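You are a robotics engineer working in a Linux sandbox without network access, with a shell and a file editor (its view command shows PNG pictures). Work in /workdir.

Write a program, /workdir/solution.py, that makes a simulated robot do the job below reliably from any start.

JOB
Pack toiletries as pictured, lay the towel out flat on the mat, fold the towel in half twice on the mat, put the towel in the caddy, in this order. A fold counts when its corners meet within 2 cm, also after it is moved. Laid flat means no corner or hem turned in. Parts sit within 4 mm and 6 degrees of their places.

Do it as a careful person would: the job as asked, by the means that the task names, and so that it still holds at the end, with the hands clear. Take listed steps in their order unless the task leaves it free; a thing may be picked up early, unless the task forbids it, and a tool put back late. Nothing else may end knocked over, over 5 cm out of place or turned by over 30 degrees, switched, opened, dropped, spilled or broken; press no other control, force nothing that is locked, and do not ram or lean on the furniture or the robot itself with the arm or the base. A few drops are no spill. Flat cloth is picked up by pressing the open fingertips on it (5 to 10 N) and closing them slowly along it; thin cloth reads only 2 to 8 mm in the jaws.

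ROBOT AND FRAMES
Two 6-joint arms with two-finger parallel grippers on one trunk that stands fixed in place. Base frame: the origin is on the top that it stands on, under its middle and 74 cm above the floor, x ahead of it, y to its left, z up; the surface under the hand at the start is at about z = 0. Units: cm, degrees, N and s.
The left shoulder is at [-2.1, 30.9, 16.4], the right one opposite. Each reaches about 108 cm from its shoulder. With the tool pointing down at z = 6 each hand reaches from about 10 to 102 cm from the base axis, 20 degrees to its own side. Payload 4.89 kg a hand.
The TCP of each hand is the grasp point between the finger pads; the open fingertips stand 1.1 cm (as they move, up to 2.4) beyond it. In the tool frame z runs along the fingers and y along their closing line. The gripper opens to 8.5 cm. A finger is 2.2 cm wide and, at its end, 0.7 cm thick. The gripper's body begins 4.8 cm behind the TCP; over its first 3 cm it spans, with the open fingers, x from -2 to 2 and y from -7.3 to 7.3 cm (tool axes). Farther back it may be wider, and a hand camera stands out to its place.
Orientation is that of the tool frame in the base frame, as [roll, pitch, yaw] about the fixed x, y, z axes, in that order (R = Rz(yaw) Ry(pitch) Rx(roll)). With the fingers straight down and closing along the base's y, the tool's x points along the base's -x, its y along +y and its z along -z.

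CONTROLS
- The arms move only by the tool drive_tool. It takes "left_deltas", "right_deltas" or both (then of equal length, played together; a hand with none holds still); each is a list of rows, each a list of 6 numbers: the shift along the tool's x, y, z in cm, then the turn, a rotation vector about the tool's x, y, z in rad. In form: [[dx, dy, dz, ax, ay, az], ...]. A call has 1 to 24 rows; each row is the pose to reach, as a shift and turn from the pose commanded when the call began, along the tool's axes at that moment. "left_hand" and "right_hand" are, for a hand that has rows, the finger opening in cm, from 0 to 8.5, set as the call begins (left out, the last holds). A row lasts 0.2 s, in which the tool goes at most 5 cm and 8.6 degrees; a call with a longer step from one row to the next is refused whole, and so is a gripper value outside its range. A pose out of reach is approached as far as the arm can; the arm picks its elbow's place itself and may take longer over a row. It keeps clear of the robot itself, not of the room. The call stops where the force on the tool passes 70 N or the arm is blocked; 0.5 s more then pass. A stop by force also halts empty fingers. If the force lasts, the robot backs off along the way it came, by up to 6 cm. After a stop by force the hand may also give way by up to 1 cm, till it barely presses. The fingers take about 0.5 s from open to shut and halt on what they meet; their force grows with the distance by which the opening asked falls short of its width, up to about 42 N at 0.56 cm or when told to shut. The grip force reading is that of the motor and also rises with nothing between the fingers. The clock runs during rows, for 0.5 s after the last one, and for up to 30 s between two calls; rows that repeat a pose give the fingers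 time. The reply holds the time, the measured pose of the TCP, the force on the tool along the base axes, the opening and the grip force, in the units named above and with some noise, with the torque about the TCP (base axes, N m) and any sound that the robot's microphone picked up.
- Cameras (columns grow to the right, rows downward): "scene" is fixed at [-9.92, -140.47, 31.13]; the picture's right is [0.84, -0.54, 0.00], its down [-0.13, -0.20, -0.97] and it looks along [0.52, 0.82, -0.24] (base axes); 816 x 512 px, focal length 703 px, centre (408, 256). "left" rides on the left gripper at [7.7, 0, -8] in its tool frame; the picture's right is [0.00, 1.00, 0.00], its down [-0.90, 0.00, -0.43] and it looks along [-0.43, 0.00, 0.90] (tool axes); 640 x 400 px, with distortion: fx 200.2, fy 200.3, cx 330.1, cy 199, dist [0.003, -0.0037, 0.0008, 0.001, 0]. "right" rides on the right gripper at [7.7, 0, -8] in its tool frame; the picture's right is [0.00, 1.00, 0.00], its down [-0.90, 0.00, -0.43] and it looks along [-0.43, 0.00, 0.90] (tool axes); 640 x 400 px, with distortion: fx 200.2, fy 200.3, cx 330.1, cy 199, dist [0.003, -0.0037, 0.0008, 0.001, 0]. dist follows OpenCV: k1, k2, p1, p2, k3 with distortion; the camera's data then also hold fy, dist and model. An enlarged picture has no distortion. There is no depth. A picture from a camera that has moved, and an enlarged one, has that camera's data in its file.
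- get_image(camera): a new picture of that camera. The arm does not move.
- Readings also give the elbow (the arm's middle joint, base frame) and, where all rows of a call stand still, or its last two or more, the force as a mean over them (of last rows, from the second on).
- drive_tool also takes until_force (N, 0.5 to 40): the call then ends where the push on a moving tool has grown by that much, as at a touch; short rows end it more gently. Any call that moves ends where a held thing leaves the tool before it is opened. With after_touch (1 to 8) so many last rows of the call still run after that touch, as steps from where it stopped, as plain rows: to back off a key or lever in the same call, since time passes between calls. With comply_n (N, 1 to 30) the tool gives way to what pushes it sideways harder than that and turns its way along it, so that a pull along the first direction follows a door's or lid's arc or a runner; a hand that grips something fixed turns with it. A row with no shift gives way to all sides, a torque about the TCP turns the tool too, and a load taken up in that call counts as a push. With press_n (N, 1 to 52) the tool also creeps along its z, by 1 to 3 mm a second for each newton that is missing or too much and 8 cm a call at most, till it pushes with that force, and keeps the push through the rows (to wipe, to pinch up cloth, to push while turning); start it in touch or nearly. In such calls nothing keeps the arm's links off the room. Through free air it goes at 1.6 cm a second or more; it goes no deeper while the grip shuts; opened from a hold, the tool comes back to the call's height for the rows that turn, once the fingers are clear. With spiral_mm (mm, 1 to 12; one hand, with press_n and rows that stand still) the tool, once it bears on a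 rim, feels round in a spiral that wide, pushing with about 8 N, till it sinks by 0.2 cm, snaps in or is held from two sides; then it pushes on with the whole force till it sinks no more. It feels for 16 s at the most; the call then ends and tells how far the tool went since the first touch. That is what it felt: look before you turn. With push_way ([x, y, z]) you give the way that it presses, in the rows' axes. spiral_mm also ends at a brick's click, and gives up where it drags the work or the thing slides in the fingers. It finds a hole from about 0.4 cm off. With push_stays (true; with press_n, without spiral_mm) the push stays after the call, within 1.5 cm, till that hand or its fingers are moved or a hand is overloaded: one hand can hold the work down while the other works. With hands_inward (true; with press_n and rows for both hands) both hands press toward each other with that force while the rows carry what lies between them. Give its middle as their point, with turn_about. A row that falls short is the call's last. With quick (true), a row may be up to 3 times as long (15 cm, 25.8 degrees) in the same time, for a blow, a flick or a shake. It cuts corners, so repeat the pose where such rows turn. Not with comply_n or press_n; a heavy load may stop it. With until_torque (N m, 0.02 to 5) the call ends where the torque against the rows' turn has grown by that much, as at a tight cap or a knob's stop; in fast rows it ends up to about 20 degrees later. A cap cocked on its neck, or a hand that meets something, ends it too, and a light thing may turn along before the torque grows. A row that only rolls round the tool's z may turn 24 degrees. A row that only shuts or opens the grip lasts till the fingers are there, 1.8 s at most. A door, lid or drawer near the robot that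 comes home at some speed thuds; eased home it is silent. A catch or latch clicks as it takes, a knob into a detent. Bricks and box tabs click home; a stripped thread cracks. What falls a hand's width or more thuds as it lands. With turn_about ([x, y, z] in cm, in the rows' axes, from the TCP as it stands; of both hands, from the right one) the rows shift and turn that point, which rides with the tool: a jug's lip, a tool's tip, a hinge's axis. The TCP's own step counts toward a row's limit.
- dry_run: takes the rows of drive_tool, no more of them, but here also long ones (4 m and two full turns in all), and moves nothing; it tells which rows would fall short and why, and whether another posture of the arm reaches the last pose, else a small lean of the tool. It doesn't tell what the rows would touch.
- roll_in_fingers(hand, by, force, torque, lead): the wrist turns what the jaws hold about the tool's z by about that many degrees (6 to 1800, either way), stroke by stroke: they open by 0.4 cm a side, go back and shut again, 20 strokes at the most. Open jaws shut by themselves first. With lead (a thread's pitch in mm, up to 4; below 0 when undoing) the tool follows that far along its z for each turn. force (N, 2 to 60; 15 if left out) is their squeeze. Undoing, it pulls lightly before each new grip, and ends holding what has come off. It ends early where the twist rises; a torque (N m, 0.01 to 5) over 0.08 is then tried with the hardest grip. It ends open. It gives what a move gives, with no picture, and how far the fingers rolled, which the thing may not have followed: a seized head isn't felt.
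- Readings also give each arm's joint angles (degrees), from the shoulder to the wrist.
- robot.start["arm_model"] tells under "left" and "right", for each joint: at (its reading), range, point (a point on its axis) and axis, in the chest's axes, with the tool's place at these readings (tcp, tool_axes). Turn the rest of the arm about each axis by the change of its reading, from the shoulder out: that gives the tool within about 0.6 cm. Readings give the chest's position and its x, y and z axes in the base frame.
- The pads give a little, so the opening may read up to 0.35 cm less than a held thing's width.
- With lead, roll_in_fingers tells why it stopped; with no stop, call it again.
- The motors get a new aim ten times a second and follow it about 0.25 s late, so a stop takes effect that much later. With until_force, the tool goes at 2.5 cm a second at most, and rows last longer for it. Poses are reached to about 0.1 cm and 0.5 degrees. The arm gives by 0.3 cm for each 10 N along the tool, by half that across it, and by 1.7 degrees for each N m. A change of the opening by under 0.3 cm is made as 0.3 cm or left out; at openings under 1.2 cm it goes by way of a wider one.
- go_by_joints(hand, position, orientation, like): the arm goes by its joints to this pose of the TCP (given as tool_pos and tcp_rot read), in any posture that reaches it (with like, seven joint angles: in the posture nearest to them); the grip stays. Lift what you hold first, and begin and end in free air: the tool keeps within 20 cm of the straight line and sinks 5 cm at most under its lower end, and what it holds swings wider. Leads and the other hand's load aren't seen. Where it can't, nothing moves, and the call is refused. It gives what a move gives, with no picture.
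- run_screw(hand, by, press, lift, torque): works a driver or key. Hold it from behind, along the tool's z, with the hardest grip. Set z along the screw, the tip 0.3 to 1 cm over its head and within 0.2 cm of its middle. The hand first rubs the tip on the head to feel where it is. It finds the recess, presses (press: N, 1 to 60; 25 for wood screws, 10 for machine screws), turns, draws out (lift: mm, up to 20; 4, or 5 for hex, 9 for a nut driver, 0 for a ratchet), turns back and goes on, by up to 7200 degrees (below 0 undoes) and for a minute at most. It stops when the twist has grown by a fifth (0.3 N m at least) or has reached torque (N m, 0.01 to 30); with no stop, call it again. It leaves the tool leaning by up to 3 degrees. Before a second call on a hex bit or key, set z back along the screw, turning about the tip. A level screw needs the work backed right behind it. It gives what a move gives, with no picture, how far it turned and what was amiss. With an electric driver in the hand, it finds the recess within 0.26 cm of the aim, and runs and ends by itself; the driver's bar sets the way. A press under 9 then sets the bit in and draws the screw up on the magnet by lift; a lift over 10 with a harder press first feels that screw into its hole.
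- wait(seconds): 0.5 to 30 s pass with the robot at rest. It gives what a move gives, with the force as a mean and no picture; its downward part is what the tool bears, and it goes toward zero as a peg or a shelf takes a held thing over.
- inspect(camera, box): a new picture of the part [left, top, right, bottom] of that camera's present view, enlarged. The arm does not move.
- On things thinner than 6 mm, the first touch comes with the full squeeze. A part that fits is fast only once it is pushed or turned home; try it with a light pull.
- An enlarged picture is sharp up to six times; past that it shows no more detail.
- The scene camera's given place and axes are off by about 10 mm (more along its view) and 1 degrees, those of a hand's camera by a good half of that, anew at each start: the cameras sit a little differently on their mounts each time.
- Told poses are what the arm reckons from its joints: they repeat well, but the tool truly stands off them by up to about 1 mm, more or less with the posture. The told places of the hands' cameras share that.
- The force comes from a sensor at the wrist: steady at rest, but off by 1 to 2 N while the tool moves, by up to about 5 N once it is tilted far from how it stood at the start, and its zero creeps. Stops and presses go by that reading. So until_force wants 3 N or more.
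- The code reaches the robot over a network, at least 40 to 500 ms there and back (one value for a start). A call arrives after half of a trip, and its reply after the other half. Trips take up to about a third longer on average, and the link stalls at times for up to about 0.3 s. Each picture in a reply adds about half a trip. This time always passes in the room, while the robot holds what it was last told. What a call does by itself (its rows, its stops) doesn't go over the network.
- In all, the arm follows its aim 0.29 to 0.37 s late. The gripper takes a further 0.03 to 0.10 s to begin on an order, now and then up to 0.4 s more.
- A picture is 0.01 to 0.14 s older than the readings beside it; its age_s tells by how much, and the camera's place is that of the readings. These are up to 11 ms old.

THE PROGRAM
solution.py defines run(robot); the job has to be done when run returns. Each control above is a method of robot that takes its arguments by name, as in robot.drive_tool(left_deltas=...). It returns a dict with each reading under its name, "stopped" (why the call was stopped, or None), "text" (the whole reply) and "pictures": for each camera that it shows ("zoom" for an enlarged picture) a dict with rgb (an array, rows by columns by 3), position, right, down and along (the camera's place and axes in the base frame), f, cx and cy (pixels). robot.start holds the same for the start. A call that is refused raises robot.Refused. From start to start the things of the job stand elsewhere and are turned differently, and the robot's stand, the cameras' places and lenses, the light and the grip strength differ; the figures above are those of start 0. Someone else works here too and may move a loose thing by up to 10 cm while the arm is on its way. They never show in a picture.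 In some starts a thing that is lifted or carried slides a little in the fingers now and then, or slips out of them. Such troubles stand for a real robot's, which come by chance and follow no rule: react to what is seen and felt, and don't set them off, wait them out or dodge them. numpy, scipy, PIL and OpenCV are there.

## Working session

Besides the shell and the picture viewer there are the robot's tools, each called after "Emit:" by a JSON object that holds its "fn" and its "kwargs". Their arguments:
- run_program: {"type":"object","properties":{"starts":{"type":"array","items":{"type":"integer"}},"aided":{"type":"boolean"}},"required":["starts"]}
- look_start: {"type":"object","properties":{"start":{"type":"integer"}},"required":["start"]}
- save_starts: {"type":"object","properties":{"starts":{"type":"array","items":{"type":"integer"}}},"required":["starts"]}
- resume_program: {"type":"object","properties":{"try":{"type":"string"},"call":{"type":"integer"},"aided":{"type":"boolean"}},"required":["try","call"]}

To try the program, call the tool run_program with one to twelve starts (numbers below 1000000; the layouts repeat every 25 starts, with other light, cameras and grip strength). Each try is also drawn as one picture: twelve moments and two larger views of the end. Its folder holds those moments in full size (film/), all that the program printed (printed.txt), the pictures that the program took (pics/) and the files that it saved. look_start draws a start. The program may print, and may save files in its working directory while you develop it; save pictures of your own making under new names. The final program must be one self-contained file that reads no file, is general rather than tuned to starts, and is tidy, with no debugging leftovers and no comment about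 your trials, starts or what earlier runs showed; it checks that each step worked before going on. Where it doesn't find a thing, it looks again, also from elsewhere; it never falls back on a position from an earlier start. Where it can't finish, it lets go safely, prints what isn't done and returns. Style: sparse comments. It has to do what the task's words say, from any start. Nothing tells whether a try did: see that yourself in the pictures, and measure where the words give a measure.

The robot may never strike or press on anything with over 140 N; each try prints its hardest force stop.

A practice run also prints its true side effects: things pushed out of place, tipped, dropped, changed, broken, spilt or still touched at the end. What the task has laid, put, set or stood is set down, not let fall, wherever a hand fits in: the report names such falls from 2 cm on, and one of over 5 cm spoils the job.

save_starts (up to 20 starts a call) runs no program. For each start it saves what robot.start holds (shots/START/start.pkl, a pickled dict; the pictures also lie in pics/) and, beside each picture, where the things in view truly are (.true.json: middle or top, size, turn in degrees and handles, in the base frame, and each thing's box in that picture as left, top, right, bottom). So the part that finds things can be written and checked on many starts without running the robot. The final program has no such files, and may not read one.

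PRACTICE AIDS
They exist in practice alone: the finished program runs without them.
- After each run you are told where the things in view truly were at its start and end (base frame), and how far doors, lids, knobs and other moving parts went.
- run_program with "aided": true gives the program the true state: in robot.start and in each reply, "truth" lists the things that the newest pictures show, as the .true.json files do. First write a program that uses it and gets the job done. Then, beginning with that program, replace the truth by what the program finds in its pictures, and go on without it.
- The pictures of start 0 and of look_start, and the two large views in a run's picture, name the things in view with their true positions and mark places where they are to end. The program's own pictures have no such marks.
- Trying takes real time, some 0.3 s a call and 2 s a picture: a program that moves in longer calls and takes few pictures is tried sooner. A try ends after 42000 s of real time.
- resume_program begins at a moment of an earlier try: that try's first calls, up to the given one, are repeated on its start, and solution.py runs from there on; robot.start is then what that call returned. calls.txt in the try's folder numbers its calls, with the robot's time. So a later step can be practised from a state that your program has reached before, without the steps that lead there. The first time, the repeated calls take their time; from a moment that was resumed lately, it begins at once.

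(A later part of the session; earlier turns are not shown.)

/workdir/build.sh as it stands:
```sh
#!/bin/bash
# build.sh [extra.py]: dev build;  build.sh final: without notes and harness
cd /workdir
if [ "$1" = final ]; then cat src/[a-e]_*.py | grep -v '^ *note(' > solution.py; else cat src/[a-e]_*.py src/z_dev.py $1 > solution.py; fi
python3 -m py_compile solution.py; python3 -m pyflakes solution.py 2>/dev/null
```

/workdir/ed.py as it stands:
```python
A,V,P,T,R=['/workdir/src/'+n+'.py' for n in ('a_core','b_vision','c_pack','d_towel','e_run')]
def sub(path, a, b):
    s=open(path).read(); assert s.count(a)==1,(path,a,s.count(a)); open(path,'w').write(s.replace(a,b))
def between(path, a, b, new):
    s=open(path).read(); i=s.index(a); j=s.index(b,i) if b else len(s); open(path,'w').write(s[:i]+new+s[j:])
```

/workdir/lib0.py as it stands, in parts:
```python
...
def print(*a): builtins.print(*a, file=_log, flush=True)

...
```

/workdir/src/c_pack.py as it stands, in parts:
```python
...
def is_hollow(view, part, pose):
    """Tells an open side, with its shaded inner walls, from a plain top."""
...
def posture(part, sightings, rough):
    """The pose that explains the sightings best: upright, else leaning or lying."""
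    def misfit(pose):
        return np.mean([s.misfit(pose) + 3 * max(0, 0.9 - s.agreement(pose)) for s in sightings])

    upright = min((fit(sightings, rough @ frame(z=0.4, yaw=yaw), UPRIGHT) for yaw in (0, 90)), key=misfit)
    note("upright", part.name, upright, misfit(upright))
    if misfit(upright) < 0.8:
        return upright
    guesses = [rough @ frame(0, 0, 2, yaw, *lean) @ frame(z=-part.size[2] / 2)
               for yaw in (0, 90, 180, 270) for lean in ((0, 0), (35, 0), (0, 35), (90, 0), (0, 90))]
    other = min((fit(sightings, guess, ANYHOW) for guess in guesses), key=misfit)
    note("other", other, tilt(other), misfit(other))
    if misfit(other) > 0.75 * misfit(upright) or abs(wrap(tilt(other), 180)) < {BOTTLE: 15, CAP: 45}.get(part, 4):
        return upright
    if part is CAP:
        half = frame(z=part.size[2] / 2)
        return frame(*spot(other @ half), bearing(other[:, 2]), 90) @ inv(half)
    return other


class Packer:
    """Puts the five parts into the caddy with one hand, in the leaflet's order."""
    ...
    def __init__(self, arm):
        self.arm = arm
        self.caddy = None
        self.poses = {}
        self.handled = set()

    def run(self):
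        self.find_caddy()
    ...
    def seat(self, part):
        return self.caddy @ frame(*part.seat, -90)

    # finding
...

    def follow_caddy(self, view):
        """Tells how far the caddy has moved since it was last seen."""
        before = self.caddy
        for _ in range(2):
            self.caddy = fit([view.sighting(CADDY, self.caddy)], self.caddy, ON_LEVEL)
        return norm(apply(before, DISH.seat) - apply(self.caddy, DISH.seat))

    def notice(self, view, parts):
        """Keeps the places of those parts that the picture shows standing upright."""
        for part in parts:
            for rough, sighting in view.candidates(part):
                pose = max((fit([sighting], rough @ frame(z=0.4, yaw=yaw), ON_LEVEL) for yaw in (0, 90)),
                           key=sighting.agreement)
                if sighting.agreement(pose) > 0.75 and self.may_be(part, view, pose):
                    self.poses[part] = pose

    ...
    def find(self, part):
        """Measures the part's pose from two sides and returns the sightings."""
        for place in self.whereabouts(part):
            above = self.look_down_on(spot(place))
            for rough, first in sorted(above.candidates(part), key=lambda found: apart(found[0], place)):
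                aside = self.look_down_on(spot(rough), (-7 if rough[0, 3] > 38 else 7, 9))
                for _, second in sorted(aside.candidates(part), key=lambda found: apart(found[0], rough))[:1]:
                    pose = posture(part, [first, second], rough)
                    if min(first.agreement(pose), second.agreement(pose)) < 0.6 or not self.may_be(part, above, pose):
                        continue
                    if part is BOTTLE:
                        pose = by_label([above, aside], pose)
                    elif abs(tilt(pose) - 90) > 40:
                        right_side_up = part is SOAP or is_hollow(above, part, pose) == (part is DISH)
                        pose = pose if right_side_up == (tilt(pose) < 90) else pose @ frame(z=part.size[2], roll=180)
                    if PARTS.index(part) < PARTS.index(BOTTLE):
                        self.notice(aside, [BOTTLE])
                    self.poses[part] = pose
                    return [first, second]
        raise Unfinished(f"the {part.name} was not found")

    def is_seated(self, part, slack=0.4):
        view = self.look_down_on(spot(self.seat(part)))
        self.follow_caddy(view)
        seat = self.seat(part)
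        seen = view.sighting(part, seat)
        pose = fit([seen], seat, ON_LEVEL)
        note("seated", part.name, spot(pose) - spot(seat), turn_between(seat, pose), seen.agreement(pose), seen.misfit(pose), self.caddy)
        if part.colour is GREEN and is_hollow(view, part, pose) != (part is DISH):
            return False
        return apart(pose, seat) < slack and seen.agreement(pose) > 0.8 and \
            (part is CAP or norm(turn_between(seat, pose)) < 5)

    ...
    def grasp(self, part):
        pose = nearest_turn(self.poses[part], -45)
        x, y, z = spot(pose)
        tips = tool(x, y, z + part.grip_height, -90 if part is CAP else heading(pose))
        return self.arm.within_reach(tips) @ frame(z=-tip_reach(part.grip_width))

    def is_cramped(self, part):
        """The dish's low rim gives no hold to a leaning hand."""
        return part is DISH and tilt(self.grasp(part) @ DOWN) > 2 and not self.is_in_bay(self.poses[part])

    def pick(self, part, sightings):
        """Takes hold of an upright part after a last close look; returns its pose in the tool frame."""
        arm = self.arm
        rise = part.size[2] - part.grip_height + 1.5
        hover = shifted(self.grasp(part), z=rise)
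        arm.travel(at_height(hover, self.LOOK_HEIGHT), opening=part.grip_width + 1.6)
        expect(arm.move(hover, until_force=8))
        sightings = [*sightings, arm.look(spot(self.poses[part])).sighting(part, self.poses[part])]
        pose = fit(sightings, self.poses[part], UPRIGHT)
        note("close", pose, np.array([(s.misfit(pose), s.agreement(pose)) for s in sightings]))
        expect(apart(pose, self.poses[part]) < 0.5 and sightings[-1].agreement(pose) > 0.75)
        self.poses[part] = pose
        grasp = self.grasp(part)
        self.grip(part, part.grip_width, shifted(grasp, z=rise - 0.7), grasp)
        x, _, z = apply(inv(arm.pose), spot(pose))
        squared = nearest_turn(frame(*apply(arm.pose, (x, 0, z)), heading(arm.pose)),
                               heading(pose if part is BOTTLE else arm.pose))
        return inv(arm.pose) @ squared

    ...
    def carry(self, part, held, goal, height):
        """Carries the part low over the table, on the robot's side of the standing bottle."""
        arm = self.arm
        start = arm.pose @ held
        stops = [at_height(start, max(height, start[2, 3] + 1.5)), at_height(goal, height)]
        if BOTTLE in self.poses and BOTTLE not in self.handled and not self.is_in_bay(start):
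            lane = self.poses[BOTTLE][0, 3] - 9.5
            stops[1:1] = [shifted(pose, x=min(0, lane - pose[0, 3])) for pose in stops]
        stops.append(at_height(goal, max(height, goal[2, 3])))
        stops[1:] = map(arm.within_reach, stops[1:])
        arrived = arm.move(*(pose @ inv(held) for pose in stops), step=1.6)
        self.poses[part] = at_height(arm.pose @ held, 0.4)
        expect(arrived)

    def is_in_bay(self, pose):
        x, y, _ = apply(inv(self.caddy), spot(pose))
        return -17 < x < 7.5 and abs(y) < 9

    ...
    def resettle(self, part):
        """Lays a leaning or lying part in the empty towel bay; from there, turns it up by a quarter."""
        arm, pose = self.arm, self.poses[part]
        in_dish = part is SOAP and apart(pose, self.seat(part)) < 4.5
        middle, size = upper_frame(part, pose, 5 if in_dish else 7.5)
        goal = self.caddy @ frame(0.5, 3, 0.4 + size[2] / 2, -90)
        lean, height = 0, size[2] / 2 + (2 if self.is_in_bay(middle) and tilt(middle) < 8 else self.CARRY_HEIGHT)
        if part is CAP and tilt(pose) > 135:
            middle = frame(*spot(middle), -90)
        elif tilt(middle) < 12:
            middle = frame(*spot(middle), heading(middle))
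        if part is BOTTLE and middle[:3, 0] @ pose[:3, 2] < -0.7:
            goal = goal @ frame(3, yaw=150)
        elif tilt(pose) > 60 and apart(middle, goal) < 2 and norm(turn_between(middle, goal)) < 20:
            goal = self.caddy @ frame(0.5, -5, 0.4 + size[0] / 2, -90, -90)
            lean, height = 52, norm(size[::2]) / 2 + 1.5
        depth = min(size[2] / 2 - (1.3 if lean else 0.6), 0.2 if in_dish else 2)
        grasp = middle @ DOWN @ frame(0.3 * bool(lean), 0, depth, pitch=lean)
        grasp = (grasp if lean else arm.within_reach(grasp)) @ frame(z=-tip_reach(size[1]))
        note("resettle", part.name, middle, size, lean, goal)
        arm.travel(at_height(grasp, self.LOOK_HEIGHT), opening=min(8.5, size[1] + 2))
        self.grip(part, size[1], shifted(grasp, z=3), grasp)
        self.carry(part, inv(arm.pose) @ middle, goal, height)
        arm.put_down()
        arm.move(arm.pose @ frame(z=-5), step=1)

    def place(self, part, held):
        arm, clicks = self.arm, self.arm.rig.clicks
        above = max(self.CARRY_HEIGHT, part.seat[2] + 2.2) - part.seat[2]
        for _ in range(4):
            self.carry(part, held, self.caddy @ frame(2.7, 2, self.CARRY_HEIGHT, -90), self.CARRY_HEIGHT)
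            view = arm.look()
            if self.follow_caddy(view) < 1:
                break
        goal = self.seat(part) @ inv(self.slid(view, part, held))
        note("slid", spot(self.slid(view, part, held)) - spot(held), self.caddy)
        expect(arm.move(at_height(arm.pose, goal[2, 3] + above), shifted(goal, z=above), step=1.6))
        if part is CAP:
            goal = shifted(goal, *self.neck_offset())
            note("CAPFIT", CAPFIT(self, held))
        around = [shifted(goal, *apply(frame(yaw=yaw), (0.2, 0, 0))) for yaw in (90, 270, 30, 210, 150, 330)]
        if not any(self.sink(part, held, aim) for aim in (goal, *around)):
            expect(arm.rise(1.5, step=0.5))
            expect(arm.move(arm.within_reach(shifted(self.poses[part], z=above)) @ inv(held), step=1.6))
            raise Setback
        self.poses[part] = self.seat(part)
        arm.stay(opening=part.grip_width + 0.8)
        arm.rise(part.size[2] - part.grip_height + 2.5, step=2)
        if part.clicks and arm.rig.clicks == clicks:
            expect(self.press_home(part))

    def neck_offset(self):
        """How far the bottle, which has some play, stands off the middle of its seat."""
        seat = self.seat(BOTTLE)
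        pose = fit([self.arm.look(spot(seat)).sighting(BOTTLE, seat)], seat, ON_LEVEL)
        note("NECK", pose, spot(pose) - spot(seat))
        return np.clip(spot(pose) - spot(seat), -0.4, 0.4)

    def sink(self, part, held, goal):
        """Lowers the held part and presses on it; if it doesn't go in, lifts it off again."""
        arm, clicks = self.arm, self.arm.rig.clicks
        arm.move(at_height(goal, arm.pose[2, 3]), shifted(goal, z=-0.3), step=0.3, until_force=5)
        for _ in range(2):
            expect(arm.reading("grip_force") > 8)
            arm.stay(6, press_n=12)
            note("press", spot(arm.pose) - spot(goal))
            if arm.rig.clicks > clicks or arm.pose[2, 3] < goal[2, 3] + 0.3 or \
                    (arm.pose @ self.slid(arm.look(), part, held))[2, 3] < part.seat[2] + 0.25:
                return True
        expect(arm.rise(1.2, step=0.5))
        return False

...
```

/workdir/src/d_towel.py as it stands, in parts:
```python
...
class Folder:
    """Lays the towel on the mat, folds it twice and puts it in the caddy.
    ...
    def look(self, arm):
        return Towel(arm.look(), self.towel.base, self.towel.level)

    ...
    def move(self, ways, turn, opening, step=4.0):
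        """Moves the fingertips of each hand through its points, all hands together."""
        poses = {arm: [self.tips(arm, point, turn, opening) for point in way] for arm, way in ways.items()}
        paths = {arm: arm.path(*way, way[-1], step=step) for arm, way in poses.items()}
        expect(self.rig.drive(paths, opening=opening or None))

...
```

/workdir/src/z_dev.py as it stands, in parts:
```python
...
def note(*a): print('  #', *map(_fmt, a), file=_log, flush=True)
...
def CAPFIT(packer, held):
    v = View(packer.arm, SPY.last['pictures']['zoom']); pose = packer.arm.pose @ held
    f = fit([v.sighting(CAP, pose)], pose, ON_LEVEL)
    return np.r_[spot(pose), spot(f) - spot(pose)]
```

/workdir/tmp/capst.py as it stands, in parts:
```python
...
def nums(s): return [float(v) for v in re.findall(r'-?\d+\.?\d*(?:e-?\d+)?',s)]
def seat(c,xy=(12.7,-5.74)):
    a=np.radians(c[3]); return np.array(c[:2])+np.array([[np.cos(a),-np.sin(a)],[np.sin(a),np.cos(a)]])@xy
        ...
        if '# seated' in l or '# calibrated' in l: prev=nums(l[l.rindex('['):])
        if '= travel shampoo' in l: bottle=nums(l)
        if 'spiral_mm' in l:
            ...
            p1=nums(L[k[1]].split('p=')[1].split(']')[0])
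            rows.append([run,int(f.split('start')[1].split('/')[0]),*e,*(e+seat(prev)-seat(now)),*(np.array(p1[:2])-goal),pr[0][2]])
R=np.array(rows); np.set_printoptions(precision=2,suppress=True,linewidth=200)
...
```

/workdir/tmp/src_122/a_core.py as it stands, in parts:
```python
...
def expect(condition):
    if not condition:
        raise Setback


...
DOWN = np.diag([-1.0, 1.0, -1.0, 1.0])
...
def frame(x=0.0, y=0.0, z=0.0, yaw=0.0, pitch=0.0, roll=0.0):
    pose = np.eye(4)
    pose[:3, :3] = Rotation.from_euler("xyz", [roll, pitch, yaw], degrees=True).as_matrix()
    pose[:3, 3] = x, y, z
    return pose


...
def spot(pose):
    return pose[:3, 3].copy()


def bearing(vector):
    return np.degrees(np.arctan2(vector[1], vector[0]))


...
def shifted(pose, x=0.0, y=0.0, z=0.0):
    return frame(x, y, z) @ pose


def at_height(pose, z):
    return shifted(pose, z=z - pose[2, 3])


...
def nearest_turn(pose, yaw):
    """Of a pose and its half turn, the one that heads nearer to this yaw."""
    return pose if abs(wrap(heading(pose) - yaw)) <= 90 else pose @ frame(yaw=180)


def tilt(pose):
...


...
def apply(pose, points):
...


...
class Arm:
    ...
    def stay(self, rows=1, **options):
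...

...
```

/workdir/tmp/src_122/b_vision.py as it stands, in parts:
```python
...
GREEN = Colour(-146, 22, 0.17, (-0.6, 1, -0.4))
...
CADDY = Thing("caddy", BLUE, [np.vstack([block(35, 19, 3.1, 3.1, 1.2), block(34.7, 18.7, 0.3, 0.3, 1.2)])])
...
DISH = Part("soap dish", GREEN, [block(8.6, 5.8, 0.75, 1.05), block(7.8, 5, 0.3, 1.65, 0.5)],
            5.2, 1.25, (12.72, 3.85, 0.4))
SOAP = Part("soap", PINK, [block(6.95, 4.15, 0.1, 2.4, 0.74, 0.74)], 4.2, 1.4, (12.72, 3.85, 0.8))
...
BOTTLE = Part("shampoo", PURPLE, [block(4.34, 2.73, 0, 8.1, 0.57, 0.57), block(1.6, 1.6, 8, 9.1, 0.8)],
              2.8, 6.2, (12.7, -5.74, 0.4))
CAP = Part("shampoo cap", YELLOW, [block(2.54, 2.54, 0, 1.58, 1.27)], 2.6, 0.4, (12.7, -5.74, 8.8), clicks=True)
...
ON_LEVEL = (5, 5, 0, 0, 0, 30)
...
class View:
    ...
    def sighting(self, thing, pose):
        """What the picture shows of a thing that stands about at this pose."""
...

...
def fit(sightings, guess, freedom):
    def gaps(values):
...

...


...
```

```bash
cd /workdir && for d in runs/125_start*; do echo == $d; grep -n "NECK\|CAPFIT\|# press\|SETBACK\|seated shampoo \[\|# slid\|left the tool" $d/log.txt | cut -c1-130 | sed 's/  */ /g' | head -24; done
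```

```text
== runs/125_start307
49: # slid [0. 0. 0.] [ 36.19 -43.46 0. 0.88]
55: # press [ 0.06 0.04 -0.13]
60: # seated shampoo [0.05 0.11 0. ] [ 0. 0. -0.38] 0.97 0.17 [ 36.21 -43.47 0. 0.92]
72: # SETBACK pick:expect(apart(pose, self.poses[part]) < 0.5 and sig
90: # slid [0. 0. 0.] [ 36.4 -43.42 0. 0.93]
94: # NECK [ 49.05 -49.32 0.4 -89.85] [-0.15 -0.37 0. ]
95: # CAPFIT [ 49.21 -48.96 10.91 0. -0.01 -0. ]
101: # press [ 0.02 -0.08 0.72]
105: # press [ 0.03 -0.09 0.72]
116: # press [ 0.07 0.01 -0.11]
== runs/125_start313
49: # slid [0. 0. 0.] [ 34.5 -92.12 0. 4.31]
57: # press [-0.02 -0.09 0.58]
64: # seated shampoo [ 0. -0.01 0. ] [ 0. 0. -0.06] 0.97 0.27 [ 34.58 -92.13 0. 4.08]
81: # slid [0. 0. 0.] [ 34.41 -92.17 0. 4.12]
85: # NECK [ 47.64 -97.34 0.4 -85.3 ] [ 0.15 -0.36 0. ]
86: # CAPFIT [ 47.49 -96.87 11. -0.04 -0.13 0. ]
92: # press [-0.04 -0.05 0.81]
96: # press [-0.02 -0.06 0.8 ]
106: # press [ 0.08 -0.07 0.79]
110: # press [ 0.11 -0.09 0.8 ]
120: # press [ 0.04 -0.06 0.79]
123: # press [ 0.07 -0.14 0.78]
133: # press [-0.04 -0.03 0.81]
137: # press [-0.02 -0.04 0.81]
146: # press [-0.02 -0.1 0.78]
150: # press [ 0.06 -0.07 0.78]
159: # press [ 0.02 -0.1 0.78]
162: # press [ 0.04 -0.1 0.78]
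171: # press [-0.02 -0.11 0.78]
174: # press [ 0.01 -0.12 0.78]
185: # SETBACK place:raise Setback
210: # slid [0. 0. 0.] [ 34.44 -92.14 0. 4.16]
214: # NECK [ 47.68 -97.33 0.4 -84.81] [ 0.15 -0.38 0. ]
215: # CAPFIT [ 47.55 -96.96 11.04 0.02 -0.03 0. ]
== runs/125_start323
48: # slid [0. 0. 0.] [ 35.97 -42.99 0. -1.09]
55: # press [ 0.08 0.03 -0. ]
61: # seated shampoo [0.04 0.07 0. ] [ 0. 0. -0.63] 0.98 0.24 [ 36. -42.94 0. -1.09]
79: # slid [0. 0. 0.] [ 35.95 -43.02 0. -1.06]
83: # NECK [ 48.62 -49.16 0.4 -91.07] [ 0.08 -0.17 0. ]
84: # CAPFIT [ 48.58 -48.96 11.03 0.01 -0.05 -0. ]
89: # press [ 0.01 -0.08 0.95]
93: # press [ 0.04 -0.09 0.95]
103: # press [ 0.09 -0.04 0.37]
108: # press [ 0.08 -0.02 -0.05]
== runs/125_start34
49: # slid [0. 0. 0.3] [ 33.27 -92.72 0. -3.46]
56: # press [0.06 0.01 0.02]
61: # seated shampoo [ 0.03 -0.01 0. ] [ 0. 0. -0.24] 0.98 0.28 [ 33.26 -92.72 0. -3.46]
77: # slid [ 0. -0. 0.82] [ 33.15 -92.7 0. -3.46]
81: # NECK [ 45.61 -99.54 0.4 -92.36] [ 0.13 -0.34 0. ]
82: # CAPFIT [ 45.52 -99.19 11.73 0.02 0.69 0. ]
88: # press [ 0.04 -0.11 0.85]
91: # press [ 0.04 -0.13 0.85]
101: # press [ 0.04 -0.07 0.8 ]
104: # press [ 0.05 -0.06 0.79]
114: # press [ 0.02 -0.05 0.84]
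117: # press [ 0.02 -0.07 0.84]
126: # press [ 0.05 -0.09 0.82]
129: # press [ 0.05 -0.1 0.82]
139: # press [ 0.03 -0.14 0.85]
143: # press [ 0.03 -0.16 0.84]
153: # press [ 0. -0.11 0.84]
156: # press [-0.04 -0.12 0.83]
166: # press [ 0.05 -0.1 0.84]
169: # press [ 0.05 -0.11 0.84]
178: # SETBACK place:raise Setback
203: # slid [0. 0. 0.] [ 33.15 -92.71 0. -3.47]
207: # NECK [ 45.68 -99.56 0.4 -91.91] [ 0.19 -0.36 0. ]
208: # CAPFIT [ 45.46 -99.14 11.05 -0.04 -0.04 -0. ]
== runs/125_start519
49: # slid [0. 0. 0.] [ 36.51 -37.05 0. -2.48]
55: # press [-0. 0.04 0.05]
60: # seated shampoo [-0.03 0.04 0. ] [0. 0. 0.04] 0.97 0.35 [ 36.48 -37.08 0. -2.54]
78: # slid [0. 0. 0.] [ 36.56 -37.07 0. -2.49]
82: # NECK [ 48.86 -43.69 0.4 -92.14] [-0.14 -0.33 0. ]
83: # CAPFIT [ 49. -43.36 11.01 -0.05 -0.04 0. ]
89: # press [ 0.01 -0.03 0.63]
94: # press [0. 0.05 0.29]
105: # SETBACK place:expect(self.press_home(part))
== runs/125_start520
50: # slid [0. 0. 0.] [ 26.82 -92.11 0. -5.56]
58: # press [ 0.01 -0.07 -0.04]
64: # seated shampoo [-0. -0.02 0. ] [ 0. 0. -0.24] 0.99 0.20 [ 26.9 -92.07 0. -5.7 ]
81: # slid [0. 0. 0.] [ 26.78 -92.12 0. -5.67]
85: # NECK [ 38.89 -99.4 0.4 -95.6 ] [ 0.04 -0.32 0. ]
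86: # CAPFIT [ 38.9 -99.05 11.05 -0.05 0.02 -0. ]
92: # press [-0.02 -0.03 0.88]
95: # press [-0.03 -0.02 0.88]
105: # press [ 0.06 0.05 -0.07]
== runs/125_start521
50: # slid [0. 0. 0.] [ 31.46 -92.54 0. 2.26]
57: # press [ 0.05 -0.1 0.04]
62: # seated shampoo [ 0.02 -0.05 0. ] [0. 0. 0.07] 0.97 0.33 [ 31.49 -92.6 0. 2.01]
79: # slid [0. 0. 0.] [ 31.47 -92.64 0. 2.04]
83: # NECK [ 44.42 -98.36 0.4 -85.84] [ 0.06 -0.44 0. ]
84: # CAPFIT [ 44.37 -97.87 10.97 -0.08 -0.08 -0. ]
90: # press [ 0.06 -0.13 0.63]
94: # press [ 0.02 -0.07 0.56]
106: # press [ 0.02 -0.06 0.36]
109: # press [ 0.02 -0.06 0.36]
119: # press [-0.01 -0.05 0.4 ]
124: # press [-0.03 -0.1 0.3 ]
134: # SETBACK place:expect(self.press_home(part))
161: # SETBACK carry:expect(arrived)
181: # SETBACK pick:expect(arm.move(hover, until_force=8))
196: # SETBACK pick:expect(arm.move(hover, until_force=8))
210: # SETBACK pick:expect(arm.move(hover, until_force=8))
224: # SETBACK pick:expect(arm.move(hover, until_force=8))
238: # SETBACK pick:expect(arm.move(hover, until_force=8))
252: # SETBACK pick:expect(arm.move(hover, until_force=8))
267: # SETBACK pick:expect(arm.move(hover, until_force=8))
284: # SETBACK pick:expect(arm.move(hover, until_force=8))
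298: # SETBACK pick:expect(arm.move(hover, until_force=8))
312: # SETBACK pick:expect(arm.move(hover, until_force=8))
== runs/125_start59
47:21 carry r t=44.2 p=[39.72, -83.07, 13.08] r=[-179.9, -0.2, 138.3] F=[0.2, 0.5, 0.1] o=2.11 g=0.1 STOP row 9 (right hand): the
49: # SETBACK carry:expect(arrived)
53: # seated shampoo [0. 0. 0.] [0. 0. 0.] 0.00 5.00 [ 33.26 -92.83 0. -3.46]
73: # SETBACK pack:raise Setback
77: # seated shampoo [0. 0. 0.] [0. 0. 0.] 0.00 5.00 [ 33.23 -92.94 0. -3.47]
95: # SETBACK pack:raise Setback
99: # seated shampoo [0. 0. 0.] [0. 0. 0.] 0.00 5.00 [ 33.24 -92.92 0. -3.46]
115: # slid [0. 0. 0.] [ 33.2 -92.87 0. -3.43]
122: # press [ 0.04 -0.02 0.25]
127: # seated shampoo [-0.08 -0.08 0. ] [ 0. 0. -0.15] 0.96 0.46 [ 33.24 -92.96 0. -3.63]
144: # slid [0. 0. 0.] [ 33.19 -92.93 0. -3.59]
148: # NECK [ 45.45 -99.84 0.4 -93.43] [-0.06 -0.38 0. ]
149: # CAPFIT [ 45.53 -99.38 10.94 -0.11 -0.03 -0. ]
155: # press [ 0.04 -0.14 1.01]
159: # press [ 0.07 -0.15 1.01]
169: # press [ 0.07 -0.11 0.77]
174: # press [ 0.09 -0.03 0.27]
```

```bash
cd /workdir && sed -n 79,200p runs/125_start521/log.txt | cut -c1-200 | sed 's/, /,/g; s/  */ /g' | grep -v "look_down_on"
```

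```text
 # slid [0. 0. 0.] [ 31.47 -92.64 0. 2.04]
41 place r t=83.8 p=[44.38,-97.89,13.6] r=[-179.8,-0.3,92.0] F=[0.0,0.0,-0.4] o=2.59 g=19.3 
 = shampoo cap [44.4,-97.8,11.8] 95.0 0
w042_neck_offset_r
 # NECK [ 44.42 -98.36 0.4 -85.84] [ 0.06 -0.44 0. ]
 # CAPFIT [ 44.37 -97.87 10.97 -0.08 -0.08 -0. ]
43 sink r t=86.7 p=[44.48,-98.4,12.34] r=[-179.8,-0.3,92.0] F=[-0.1,0.1,0.5] o=2.59 g=19.8 {'until_force': 5} STOP row 9 (right hand): touch 
 = shampoo cap [44.5,-98.4,10.6] 95.0 2
44 sink r t=88.8 p=[44.5,-98.48,12.06] r=[-179.8,-0.2,92.0] F=[-0.3,-0.4,10.7] o=2.59 g=19.1 {'press_n': 12} 
 = travel shampoo [44.4,-97.9,5.0] -88.0 0
 = shampoo cap [44.5,-98.5,10.4] 98.0 16
 # press [ 0.06 -0.13 0.63]
w045_sink_r
46 sink r t=91.0 p=[44.46,-98.42,11.99] r=[-179.9,-0.1,92.0] F=[0.8,0.0,13.0] o=2.57 g=19.1 {'press_n': 12} 
 = shampoo cap [44.5,-98.4,10.4] 99.0 20
 # press [ 0.02 -0.07 0.56]
 = shampoo cap [44.4,-98.4,10.4] 99.0 20
w047_sink_r
48 rise r t=93.0 p=[44.47,-98.39,12.56] r=[-179.8,-0.3,92.0] F=[0.2,0.1,-0.6] o=2.57 g=19.3 
 = travel shampoo [44.4,-97.9,5.1] -88.0 0
 = shampoo cap [44.5,-98.4,10.9] 99.0 20
49 sink r t=94.5 p=[44.42,-98.17,12.33] r=[-179.5,-0.7,92.0] F=[0.7,0.5,-0.5] o=2.57 g=19.2 {'until_force': 5} STOP row 4 (right hand): touch 
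 = travel shampoo [44.4,-97.8,5.1] -88.0 0
 = shampoo cap [44.4,-98.2,10.7] 99.0 20
50 sink r t=96.6 p=[44.46,-98.21,11.79] r=[-179.6,-0.4,92.0] F=[0.4,-0.3,11.9] o=2.57 g=18.8 {'press_n': 12} 
 = travel shampoo [44.4,-97.9,5.0] -88.0 0
 = shampoo cap [44.4,-98.2,10.2] 99.0 21
 # press [ 0.02 -0.06 0.36]
w051_sink_r
52 sink r t=98.9 p=[44.46,-98.21,11.79] r=[-179.6,-0.4,92.0] F=[0.4,0.0,11.9] o=2.57 g=19.2 {'press_n': 12} 
 # press [ 0.02 -0.06 0.36]
w053_sink_r
54 rise r t=100.8 p=[44.44,-98.15,12.37] r=[-179.5,-0.6,92.0] F=[-0.1,0.3,0.0] o=2.57 g=18.8 
 = travel shampoo [44.4,-97.8,5.1] -88.0 0
 = shampoo cap [44.4,-98.2,10.7] 99.0 21
55 sink r t=102.8 p=[44.43,-98.56,11.97] r=[-179.6,-0.6,92.0] F=[0.4,0.4,-0.2] o=2.57 g=19.0 {'until_force': 5} STOP row 7 (right hand): touch 
 = shampoo cap [44.4,-98.5,10.4] 99.0 21
56 sink r t=104.9 p=[44.43,-98.6,11.83] r=[-179.8,-0.3,92.0] F=[1.4,-0.8,11.0] o=2.57 g=18.7 {'press_n': 12} 
 = travel shampoo [44.4,-97.8,5.0] -88.0 0
 = shampoo cap [44.4,-98.6,10.3] 101.0 28
 # press [-0.01 -0.05 0.4 ]
 = shampoo cap [44.4,-98.6,10.3] 102.0 28
w057_sink_r
58 sink r t=107.2 p=[44.41,-98.65,11.73] r=[-179.8,-0.3,92.0] F=[1.3,-0.3,11.0] o=2.57 g=19.3 {'press_n': 12} 
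 = shampoo cap [44.4,-98.7,10.2] 104.0 33
 # press [-0.03 -0.1 0.3 ]
59 place r t=108.8 p=[44.41,-98.65,11.74] r=[-179.7,-0.5,92.0] F=[0.0,0.6,0.1] o=3.4 g=0.0 {'right_hand': 3.4} 
 = travel shampoo [44.4,-97.8,5.1] -88.0 0
 = shampoo cap [44.4,-98.7,10.1] 108.0 40
60 rise r t=110.3 p=[44.43,-98.55,14.81] r=[-179.7,-0.5,92.0] F=[0.4,0.3,-0.7] o=3.4 g=0.1 
61 press_home r t=111.5 p=[44.43,-98.56,14.8] r=[-179.7,-0.5,92.0] F=[0.3,-0.1,-0.6] o=0.0 g=19.8 {'right_hand': 0.0} 
62 press_home r t=113.1 p=[44.32,-97.9,14.51] r=[179.9,0.1,92.0] F=[0.1,0.1,0.3] o=0.0 g=20.6 
63 press_home r t=114.8 p=[44.34,-97.91,13.99] r=[179.9,0.1,92.0] F=[0.2,0.8,1.3] o=0.0 g=15.3 {'until_force': 5} STOP row 5 (right hand): touch 
 # top [-0.02 0.01 1.21]
64 rise r t=116.4 p=[44.33,-97.91,17.97] r=[179.9,0.1,92.0] F=[0.5,0.3,-0.3] o=0.0 g=20.3 
 # SETBACK place:expect(self.press_home(part))
65 rise r t=117.7 p=[44.34,-97.9,18.96] r=[179.9,0.1,92.0] F=[0.0,0.3,-0.2] o=0.0 g=20.2 
 # seated shampoo cap [-0.06 -0.93 0. ] [0. 0. 7.18] 0.85 1.62 [ 31.49 -92.6 0. 2.02]
 # upright shampoo cap [ 44.38 -98.89 8.55 85.23] 2.48
 # other [ 44.37 -98.25 9.39 -84.5 ] 33.78 0.34
 # hollow shampoo cap 0.85
72 pick r t=126.7 p=[44.44,-98.85,14.51] r=[-179.9,0.0,90.1] F=[-0.2,0.0,-0.3] o=4.21 g=0.0 {'right_hand': 4.2} 
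73 pick r t=128.0 p=[44.33,-98.92,13.92] r=[-179.9,0.0,90.1] F=[-0.2,-0.1,0.1] o=4.21 g=0.2 {'until_force': 8} 
w074_pick_r
 # close [ 44.31 -98.75 8.98 83.23] [[1.39 0.86] [2.1 0.85] [1.34 0.9 ]]
75 grip r t=130.3 p=[44.31,-98.73,11.67] r=[179.6,0.1,89.6] F=[0.1,0.2,0.2] o=4.21 g=0.0 {'until_force': 6} 
76 grip r t=131.7 p=[44.31,-98.74,11.69] r=[179.5,0.1,89.6] F=[0.1,0.1,0.3] o=2.51 g=19.6 {'right_hand': 1.9} 
 = shampoo cap [44.3,-98.7,10.1] 106.0 40
77 carry r t=134.5 p=[36.63,-92.92,12.04] r=[176.1,3.2,91.3] F=[-1.1,2.1,5.1] o=2.57 g=20.3 STOP row 10 (right hand): the force on the tool passed its limit at 83 N (the readings are from after
 = caddy [24.8,-88.1,1.6] -87.0 0
 = soap dish [27.2,-66.3,1.3] -90.0 0
 = pink soap [35.7,-66.5,1.6] -85.0 0
 = travel shampoo [37.8,-93.3,5.1] -87.0 2
 = soap dish lid [44.1,-66.6,1.5] -90.0 0
 = shampoo cap [36.7,-93.1,10.7] 111.0 6
 = white toiletry tray [35.7,-69.0,0.6] -90.0 0
 # SETBACK carry:expect(arrived)
78 put_down r t=135.7 p=[36.63,-92.91,12.05] r=[176.1,3.2,91.3] F=[-0.2,0.6,0.8] o=2.57 g=19.3 {'until_force': 4} STOP row 3 (right hand): touch 
 = travel shampoo [37.8,-93.3,5.1] -87.0 1
79 put_down r t=137.0 p=[36.69,-93.01,12.06] r=[176.1,3.2,91.3] F=[0.1,0.1,0.3] o=4.21 g=0.0 {'right_hand': 4.2} 
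 = travel shampoo [37.8,-93.2,5.1] -87.0 0
 = shampoo cap [35.1,-94.1,3.7] 76.0 0
80 rise r t=138.4 p=[36.69,-93.01,14.44] r=[176.1,3.3,91.3] F=[0.5,0.1,-0.6] o=4.21 g=0.0 
 # seated shampoo cap [0. 0. 0.] [0. 0. 0.] 0.00 5.00 [ 24.89 -88.08 0. 2.66]
 # upright shampoo cap [ 35. -94.2 2.65 178.14] 0.85
 # other [ 34.96 -94.53 2.71 175.38] 17.27 0.64
 # hollow shampoo cap 0.40
87 pick r t=147.5 p=[35.02,-94.24,14.55] r=[-179.7,0.0,90.3] F=[0.8,0.5,-0.1] o=4.21 g=0.2 {'right_hand': 4.2} 
88 pick r t=149.8 p=[35.09,-94.24,11.93] r=[-179.8,-0.1,90.3] F=[-0.4,1.0,1.5] o=4.21 g=0.1 {'until_force': 8} STOP row 2 (right hand): touch 
 = travel shampoo [37.8,-93.2,5.0] -87.0 0
 # SETBACK pick:expect(arm.move(hover,until_force=8))
89 rise r t=151.2 p=[35.08,-94.23,14.49] r=[-179.7,0.0,90.3] F=[0.4,0.4,-0.5] o=4.21 g=0.1 
 = travel shampoo [37.8,-93.2,5.1] -87.0 0
 # seated shampoo cap [0. 0. 0.] [0. 0. 0.] 0.00 5.00 [ 24.8 -88.11 0. 2.67]
 # upright shampoo cap [ 35.02 -94.16 2.78 179.73] 0.71
 # hollow shampoo cap 0.41
96 pick r t=159.6 p=[35.03,-94.16,14.49] r=[-180.0,0.3,90.2] F=[0.8,0.0,0.1] o=4.21 g=0.0 {'right_hand': 4.2} 
97 pick r t=161.8 p=[34.99,-94.16,11.92] r=[179.7,-0.3,90.2] F=[0.3,0.9,1.4] o=4.21 g=0.0 {'until_force': 8} STOP row 2 (right hand): touch 
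 = travel shampoo [37.8,-93.2,5.0] -87.0 0
 # SETBACK pick:expect(arm.move(hover,until_force=8))
98 rise r t=163.2 p=[34.98,-94.13,14.44] r=[179.9,-0.2,90.2] F=[0.3,0.3,-0.5] o=4.21 g=0.0 
 = travel shampoo [37.8,-93.2,5.1] -87.0 0
```

```bash
cd /workdir && sed -n 84,125p runs/125_start519/log.txt | cut -c1-200 | sed 's/, /,/g; s/  */ /g' | grep -v "look_down_on"; echo; sed -n 86,176p runs/125_start313/log.txt | grep "shampoo" | cut -c1-80 | tr -s ' ' | tr '\n' ';'
```

```text
43 sink r t=85.5 p=[48.87,-43.73,12.35] r=[179.8,0.4,87.5] F=[0.3,-0.2,1.2] o=2.59 g=18.6 {'until_force': 5} STOP row 9 (right hand): touch 
 = shampoo cap [48.9,-43.7,10.6] 90.0 1
44 sink r t=87.5 p=[48.87,-43.74,12.09] r=[179.6,0.5,87.5] F=[0.5,-1.9,9.8] o=2.59 g=18.5 {'press_n': 12} 
 = travel shampoo [48.9,-43.3,5.0] -92.0 0
 = shampoo cap [48.9,-43.8,10.4] 92.0 13
 # press [ 0.01 -0.03 0.63]
w045_sink_r
46 sink r t=89.8 p=[48.86,-43.66,11.75] r=[179.6,0.4,87.5] F=[0.3,1.6,7.6] o=2.59 g=18.5 {'press_n': 12} 
 = travel shampoo [48.9,-43.4,5.0] -92.0 0
 = shampoo cap [48.9,-43.7,10.1] 93.0 19
 # press [0. 0.05 0.29]
47 place r t=91.4 p=[48.85,-43.65,11.76] r=[179.8,0.5,87.5] F=[0.0,0.1,-0.1] o=3.41 g=0.0 {'right_hand': 3.4} 
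 = travel shampoo [48.9,-43.4,5.1] -92.0 0
 = shampoo cap [48.9,-43.7,10.2] 93.0 18
48 rise r t=92.8 p=[48.87,-43.73,15.11] r=[179.7,0.5,87.5] F=[-0.1,-0.4,-0.1] o=3.41 g=0.0 
49 press_home r t=93.9 p=[48.82,-43.72,15.19] r=[179.8,0.5,87.5] F=[0.3,0.0,0.2] o=0.0 g=23.7 {'right_hand': 0.0} 
50 press_home r t=95.5 p=[49.03,-43.33,14.54] r=[-179.7,0.0,87.5] F=[0.3,-0.3,-0.5] o=0.0 g=23.6 
51 press_home r t=97.3 p=[49.02,-43.38,13.74] r=[-179.8,-0.1,87.5] F=[0.0,-0.3,-0.6] o=0.0 g=23.4 {'until_force': 5} STOP row 5 (right hand): touch 
 = shampoo cap [48.9,-43.3,9.7] 91.0 0
 # top [ 0.02 -0.02 0.96]
52 rise r t=98.9 p=[49.01,-43.37,17.76] r=[-179.9,-0.1,87.5] F=[-0.1,0.3,-1.4] o=0.0 g=23.5 
 # SETBACK place:expect(self.press_home(part))
53 rise r t=100.1 p=[49.0,-43.36,18.75] r=[-179.8,-0.1,87.5] F=[0.0,0.0,-0.4] o=0.0 g=24.3 
 # seated shampoo cap [-0.03 0.07 0. ] [0. 0. 6.95] 0.96 0.75 [ 36.49 -37.09 0. -2.52]
56 press_home r t=103.1 p=[48.97,-49.09,14.53] r=[179.8,0.3,90.0] F=[-0.5,0.2,0.4] o=0.0 g=23.9 {'right_hand': 0.0} 
57 press_home r t=104.9 p=[48.98,-43.37,14.61] r=[179.8,0.0,87.5] F=[0.3,-0.2,-0.1] o=0.0 g=23.6 
58 press_home r t=107.1 p=[48.93,-43.39,12.97] r=[179.8,0.0,87.5] F=[0.4,0.1,1.4] o=0.0 g=20.8 {'until_force': 5} STOP row 8 (right hand): touch 
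 # top [ 0. -0.01 0.19]
59 press_home r t=108.9 p=[48.99,-43.43,12.81] r=[179.8,-0.1,87.5] F=[-0.6,0.7,18.3] o=0.0 g=21.4 {'press_n': 20} ['heard: snap']
 = travel shampoo [48.9,-43.4,5.0] -92.0 0
 = shampoo cap [48.9,-43.4,9.5] 91.0 0
 # push [ 0.06 -0.05 0.03]
60 rise r t=110.5 p=[48.92,-43.36,16.11] r=[-179.9,-0.4,87.5] F=[-0.1,0.1,-0.5] o=0.0 g=23.6 
 = travel shampoo [48.9,-43.3,5.1] -92.0 0
 = shampoo cap [48.9,-43.3,9.5] 91.0 0
 # STAGE packed
61 rise r t=112.7 p=[48.9,-43.36,28.04] r=[-179.9,-0.4,87.5] F=[0.1,0.6,-0.8] o=0.0 g=23.4 
62 rise l t=113.8 p=[35.92,54.97,41.04] r=[-180.0,0.0,180.0] F=[-0.4,-1.4,-0.6] o=8.52 g=0.1 

 = shampoo cap [47.5, -97.4, 10.6] 95.0 0; = travel shampoo [47.5, -97.0, 5.0] -86.0 0; = travel shampoo [47.6, -97.0, 5.1] -86.0 0; = shampoo cap [47.5, -97.3, 11.2] 95.0 0; = shampoo cap [47.6, -97.2, 10.6] 95.0 0; = travel shampoo [47.6, -97.0, 5.0] -86.0 0; = shampoo cap [47.7, -97.2, 10.6] 95.0 0; = travel shampoo [47.6, -97.0, 5.1] -86.0 0; = shampoo cap [47.6, -97.1, 11.1] 95.0 0; = shampoo cap [47.6, -97.5, 10.6] 95.0 1; = travel shampoo [47.6, -97.0, 5.0] -86.0 0; = shampoo cap [47.6, -97.6, 10.6] 95.0 0; = travel shampoo [47.6, -97.0, 5.1] -86.0 0; = shampoo cap [47.6, -97.6, 11.1] 95.0 1; = shampoo cap [47.7, -97.2, 10.6] 95.0 1; = travel shampoo [47.6, -97.0, 5.0] -85.0 0; = shampoo cap [47.7, -97.3, 10.6] 95.0 1; = travel shampoo [47.6, -97.0, 5.0] -86.0 0; = travel shampoo [47.6, -97.0, 5.1] -86.0 0; = shampoo cap [47.7, -97.2, 11.1] 95.0 1; = shampoo cap [47.4, -97.5, 10.6] 94.0 1; = travel shampoo [47.6, -97.0, 5.0] -86.0 0; = shampoo cap [47.4, -97.5, 10.6] 94.0 0; = travel shampoo [47.6, -97.0, 5.1] -86.0 0; = shampoo cap [47.4, -97.4, 11.1] 94.0 1; = shampoo cap [47.4, -97.3, 10.6] 95.0 1; = travel shampoo [47.6, -97.0, 5.0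] -86.0 0; = travel shampoo [47.6, -97.0, 5.1] -86.0 0; = shampoo cap [47.4, -97.3, 11.2] 95.0 1; = shampoo cap [47.7, -97.5, 10.6] 95.0 1; = travel shampoo [47.6, -97.0, 5.0] -86.0 0;
```

```bash
cd /workdir && python3 - <<'EOF'
s=open('tmp/capst.py').read()
s=s.replace("        if '= travel shampoo' in l","        if '# seated shampoo [' in l: play=np.array(nums(l)[:2])\n        if '= travel shampoo' in l")
s=s.replace("pr[0][2]])","pr[0][2],*(e+seat(prev)-seat(now)+play),*(np.array(c[:2])-p[:2]+goal-seat(now))])").replace("run<85","run<60 or run>124")
s+="\nprint('prev+play',R[ok,9:11].mean(0),R[ok,9:11].std(0)); print('held err',R[ok,11:13].mean(0),R[ok,11:13].std(0))\nfor a in (2,4,9): print(np.sort(np.hypot(*R[ok,a:a+2].T))[-8:])\n"
open('tmp/capst2.py','w').write(s)
EOF
python3 tmp/capst2.py
```

```text
Counter({('shampoo cap', False): 3, ('shampoo cap', True): 1}) 77
now  mean [-0.06  0.01] sd [0.08 0.06]
prev mean [-0.02 -0.01] sd [0.06 0.06]
track [ 0.02 -0.01] [0.03 0.03]
[[ 77.    34.    -0.18  -0.03  -0.04  -0.03  -0.06  -0.02   0.87  -0.05  -0.03   0.04  -0.06]
 [ 77.    34.    -0.12  -0.07  -0.05  -0.03   0.01  -0.02   0.85  -0.06  -0.03   0.03  -0.06]
 [100.    59.    -0.06   0.09  -0.03   0.04   0.04  -0.02   0.72  -0.04  -0.04   0.05   0.01]
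 [106.   312.    -0.04   0.01  -0.08  -0.11   0.02   0.01   0.55  -0.06  -0.02   0.04   0.01]
 [121.   323.    -0.19  -0.03  -0.09   0.    -0.01  -0.07   0.89  -0.01   0.    -0.04  -0.02]
 [124.   520.    -0.19  -0.19   0.01  -0.15  -0.01  -0.04   0.83   0.01  -0.08  -0.03  -0.13]]
[[106.   307.     0.21  -0.09   0.04  -0.12  -0.02   0.04  -0.16   0.03  -0.02   0.03  -0.04]
 [107.   313.    -0.16   0.08  -0.     0.05  -0.01  -0.07  -0.13   0.03   0.04  -0.09   0.02]]
prev+play [-0.01 -0.  ] [0.05 0.05]
held err [-0. -0.] [0.04 0.06]
[0.18 0.18 0.18 0.19 0.19 0.2  0.23 0.27]
[0.13 0.14 0.14 0.14 0.15 0.15 0.15 0.18]
[0.12 0.12 0.13 0.14 0.14 0.15 0.16 0.17]
```

```bash
cd /workdir && cat > tmp/e.py <<'EOF'
from ed import *
between(P, '    def neck_offset(self):', '    def sink(self', '')
sub(P, '''        if part is CAP:
            goal = shifted(goal, *self.neck_offset())
            note("CAPFIT", CAPFIT(self, held))
''', '')
sub(P, '''            if self.follow_caddy(view) < 1:
                break
''', '''            if self.follow_caddy(view, least=0.5) < 1:
                break
''')
between(P, '    def follow_caddy(self, view):', '    def notice(', '''    def follow_caddy(self, view, least=0.0):
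        """Tells how far the caddy has moved; a picture of a part of it can't tell less than the least."""
        pose = self.caddy
        for _ in range(2):
            pose = fit([view.sighting(CADDY, pose)], pose, ON_LEVEL)
        moved = norm(apply(pose, DISH.seat) - apply(self.caddy, DISH.seat))
        if moved > least:
            self.caddy = pose
        return moved

''')
sub(P, '''        self.handled = set()
''', '''        self.handled = set()
        self.bottle_play = np.zeros(3)
''')
sub(P, '''        return self.caddy @ frame(*part.seat, -90)
''', '''        seat = self.caddy @ frame(*part.seat, -90)
        return shifted(seat, *self.bottle_play) if part is CAP else seat
''')
sub(P, '''        if part.colour is GREEN and is_hollow(view, part, pose) != (part is DISH):
''', '''        if part is BOTTLE:
            self.bottle_play = spot(pose) - spot(seat)
        if part.colour is GREEN and is_hollow(view, part, pose) != (part is DISH):
''')
between(P, '    def is_cramped(self, part):', '    def pick(', '''    def is_cramped(self, part):
        """The dish's low rim gives no hold to a leaning hand; by the bottle the cap can't be taken squarely."""
        if part is CAP:
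            return self.is_by_bottle(self.poses[part])
        return part is DISH and tilt(self.grasp(part) @ DOWN) > 2 and not self.is_in_bay(self.poses[part])

    def is_by_bottle(self, pose):
        return norm((self.seat(CAP) - pose)[:2, 3]) < 8

    def round_grip(self, middle):
        """The frame to take the cap in; beside the bottle the hand turns its narrow side to it and leans away."""
        x, y, z = spot(self.seat(CAP)) - spot(middle)
        if z < 2 or not self.is_by_bottle(middle):
            return frame(*spot(middle), -90)
        return nearest_turn(frame(*spot(middle), bearing((x, y)), -15), -45)

''')
sub(P, '''        if part is CAP and tilt(pose) > 135:
            middle = frame(*spot(middle), -90)
''', '''        if part is CAP and abs(tilt(pose) - 90) > 45:
            middle = self.round_grip(middle)
''')
sub(P, '''        stops = [at_height(start, max(height, start[2, 3] + 1.5)), at_height(goal, height)]
''', '''        stops = [at_height(pose, max(height, start[2, 3] + 1.5)) for pose in (start, goal)]
''')
EOF
PYTHONPATH=. python3 tmp/e.py
cat > tmp/dc.py <<'EOF'
_pack = Packer.pack
Packer.pack = lambda self, part: _pack(self, part) if part is not SOAP else None
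Folder.run = lambda self: None
_place = Packer.place
_dropped = set()
def _drop(self, part, held):
    if part in _dropped or part in (BOTTLE,): return _place(self, part, held)
    _dropped.add(part)
    rng = np.random.default_rng(int(abs(self.arm.mount[0, 3]) * 1e5) + len(_dropped))
    arm = self.arm
    above = max(self.CARRY_HEIGHT, part.seat[2] + 2.2) - part.seat[2]
    self.carry(part, held, self.caddy @ frame(2.7, 2, self.CARRY_HEIGHT, -90), self.CARRY_HEIGHT)
    self.follow_caddy(arm.look(), 0.5)
    goal = self.seat(part) @ inv(held)
    a, b = at_height(arm.pose, goal[2, 3] + above), shifted(goal, z=above)
    k = rng.uniform(0.35, 0.95) if part is CAP else rng.uniform(0.15, 0.5)
    expect(arm.move(a, shifted(a, *k * (spot(b) - spot(a))), step=1.6))
    note('TAG', f'[{part.name} k{k:.2f}]')
    arm.stay(opening=part.grip_width + 0.8)
    raise Setback
Packer.place = _drop
EOF
./build.sh tmp/dc.py; echo
```

```text
(no output)
```

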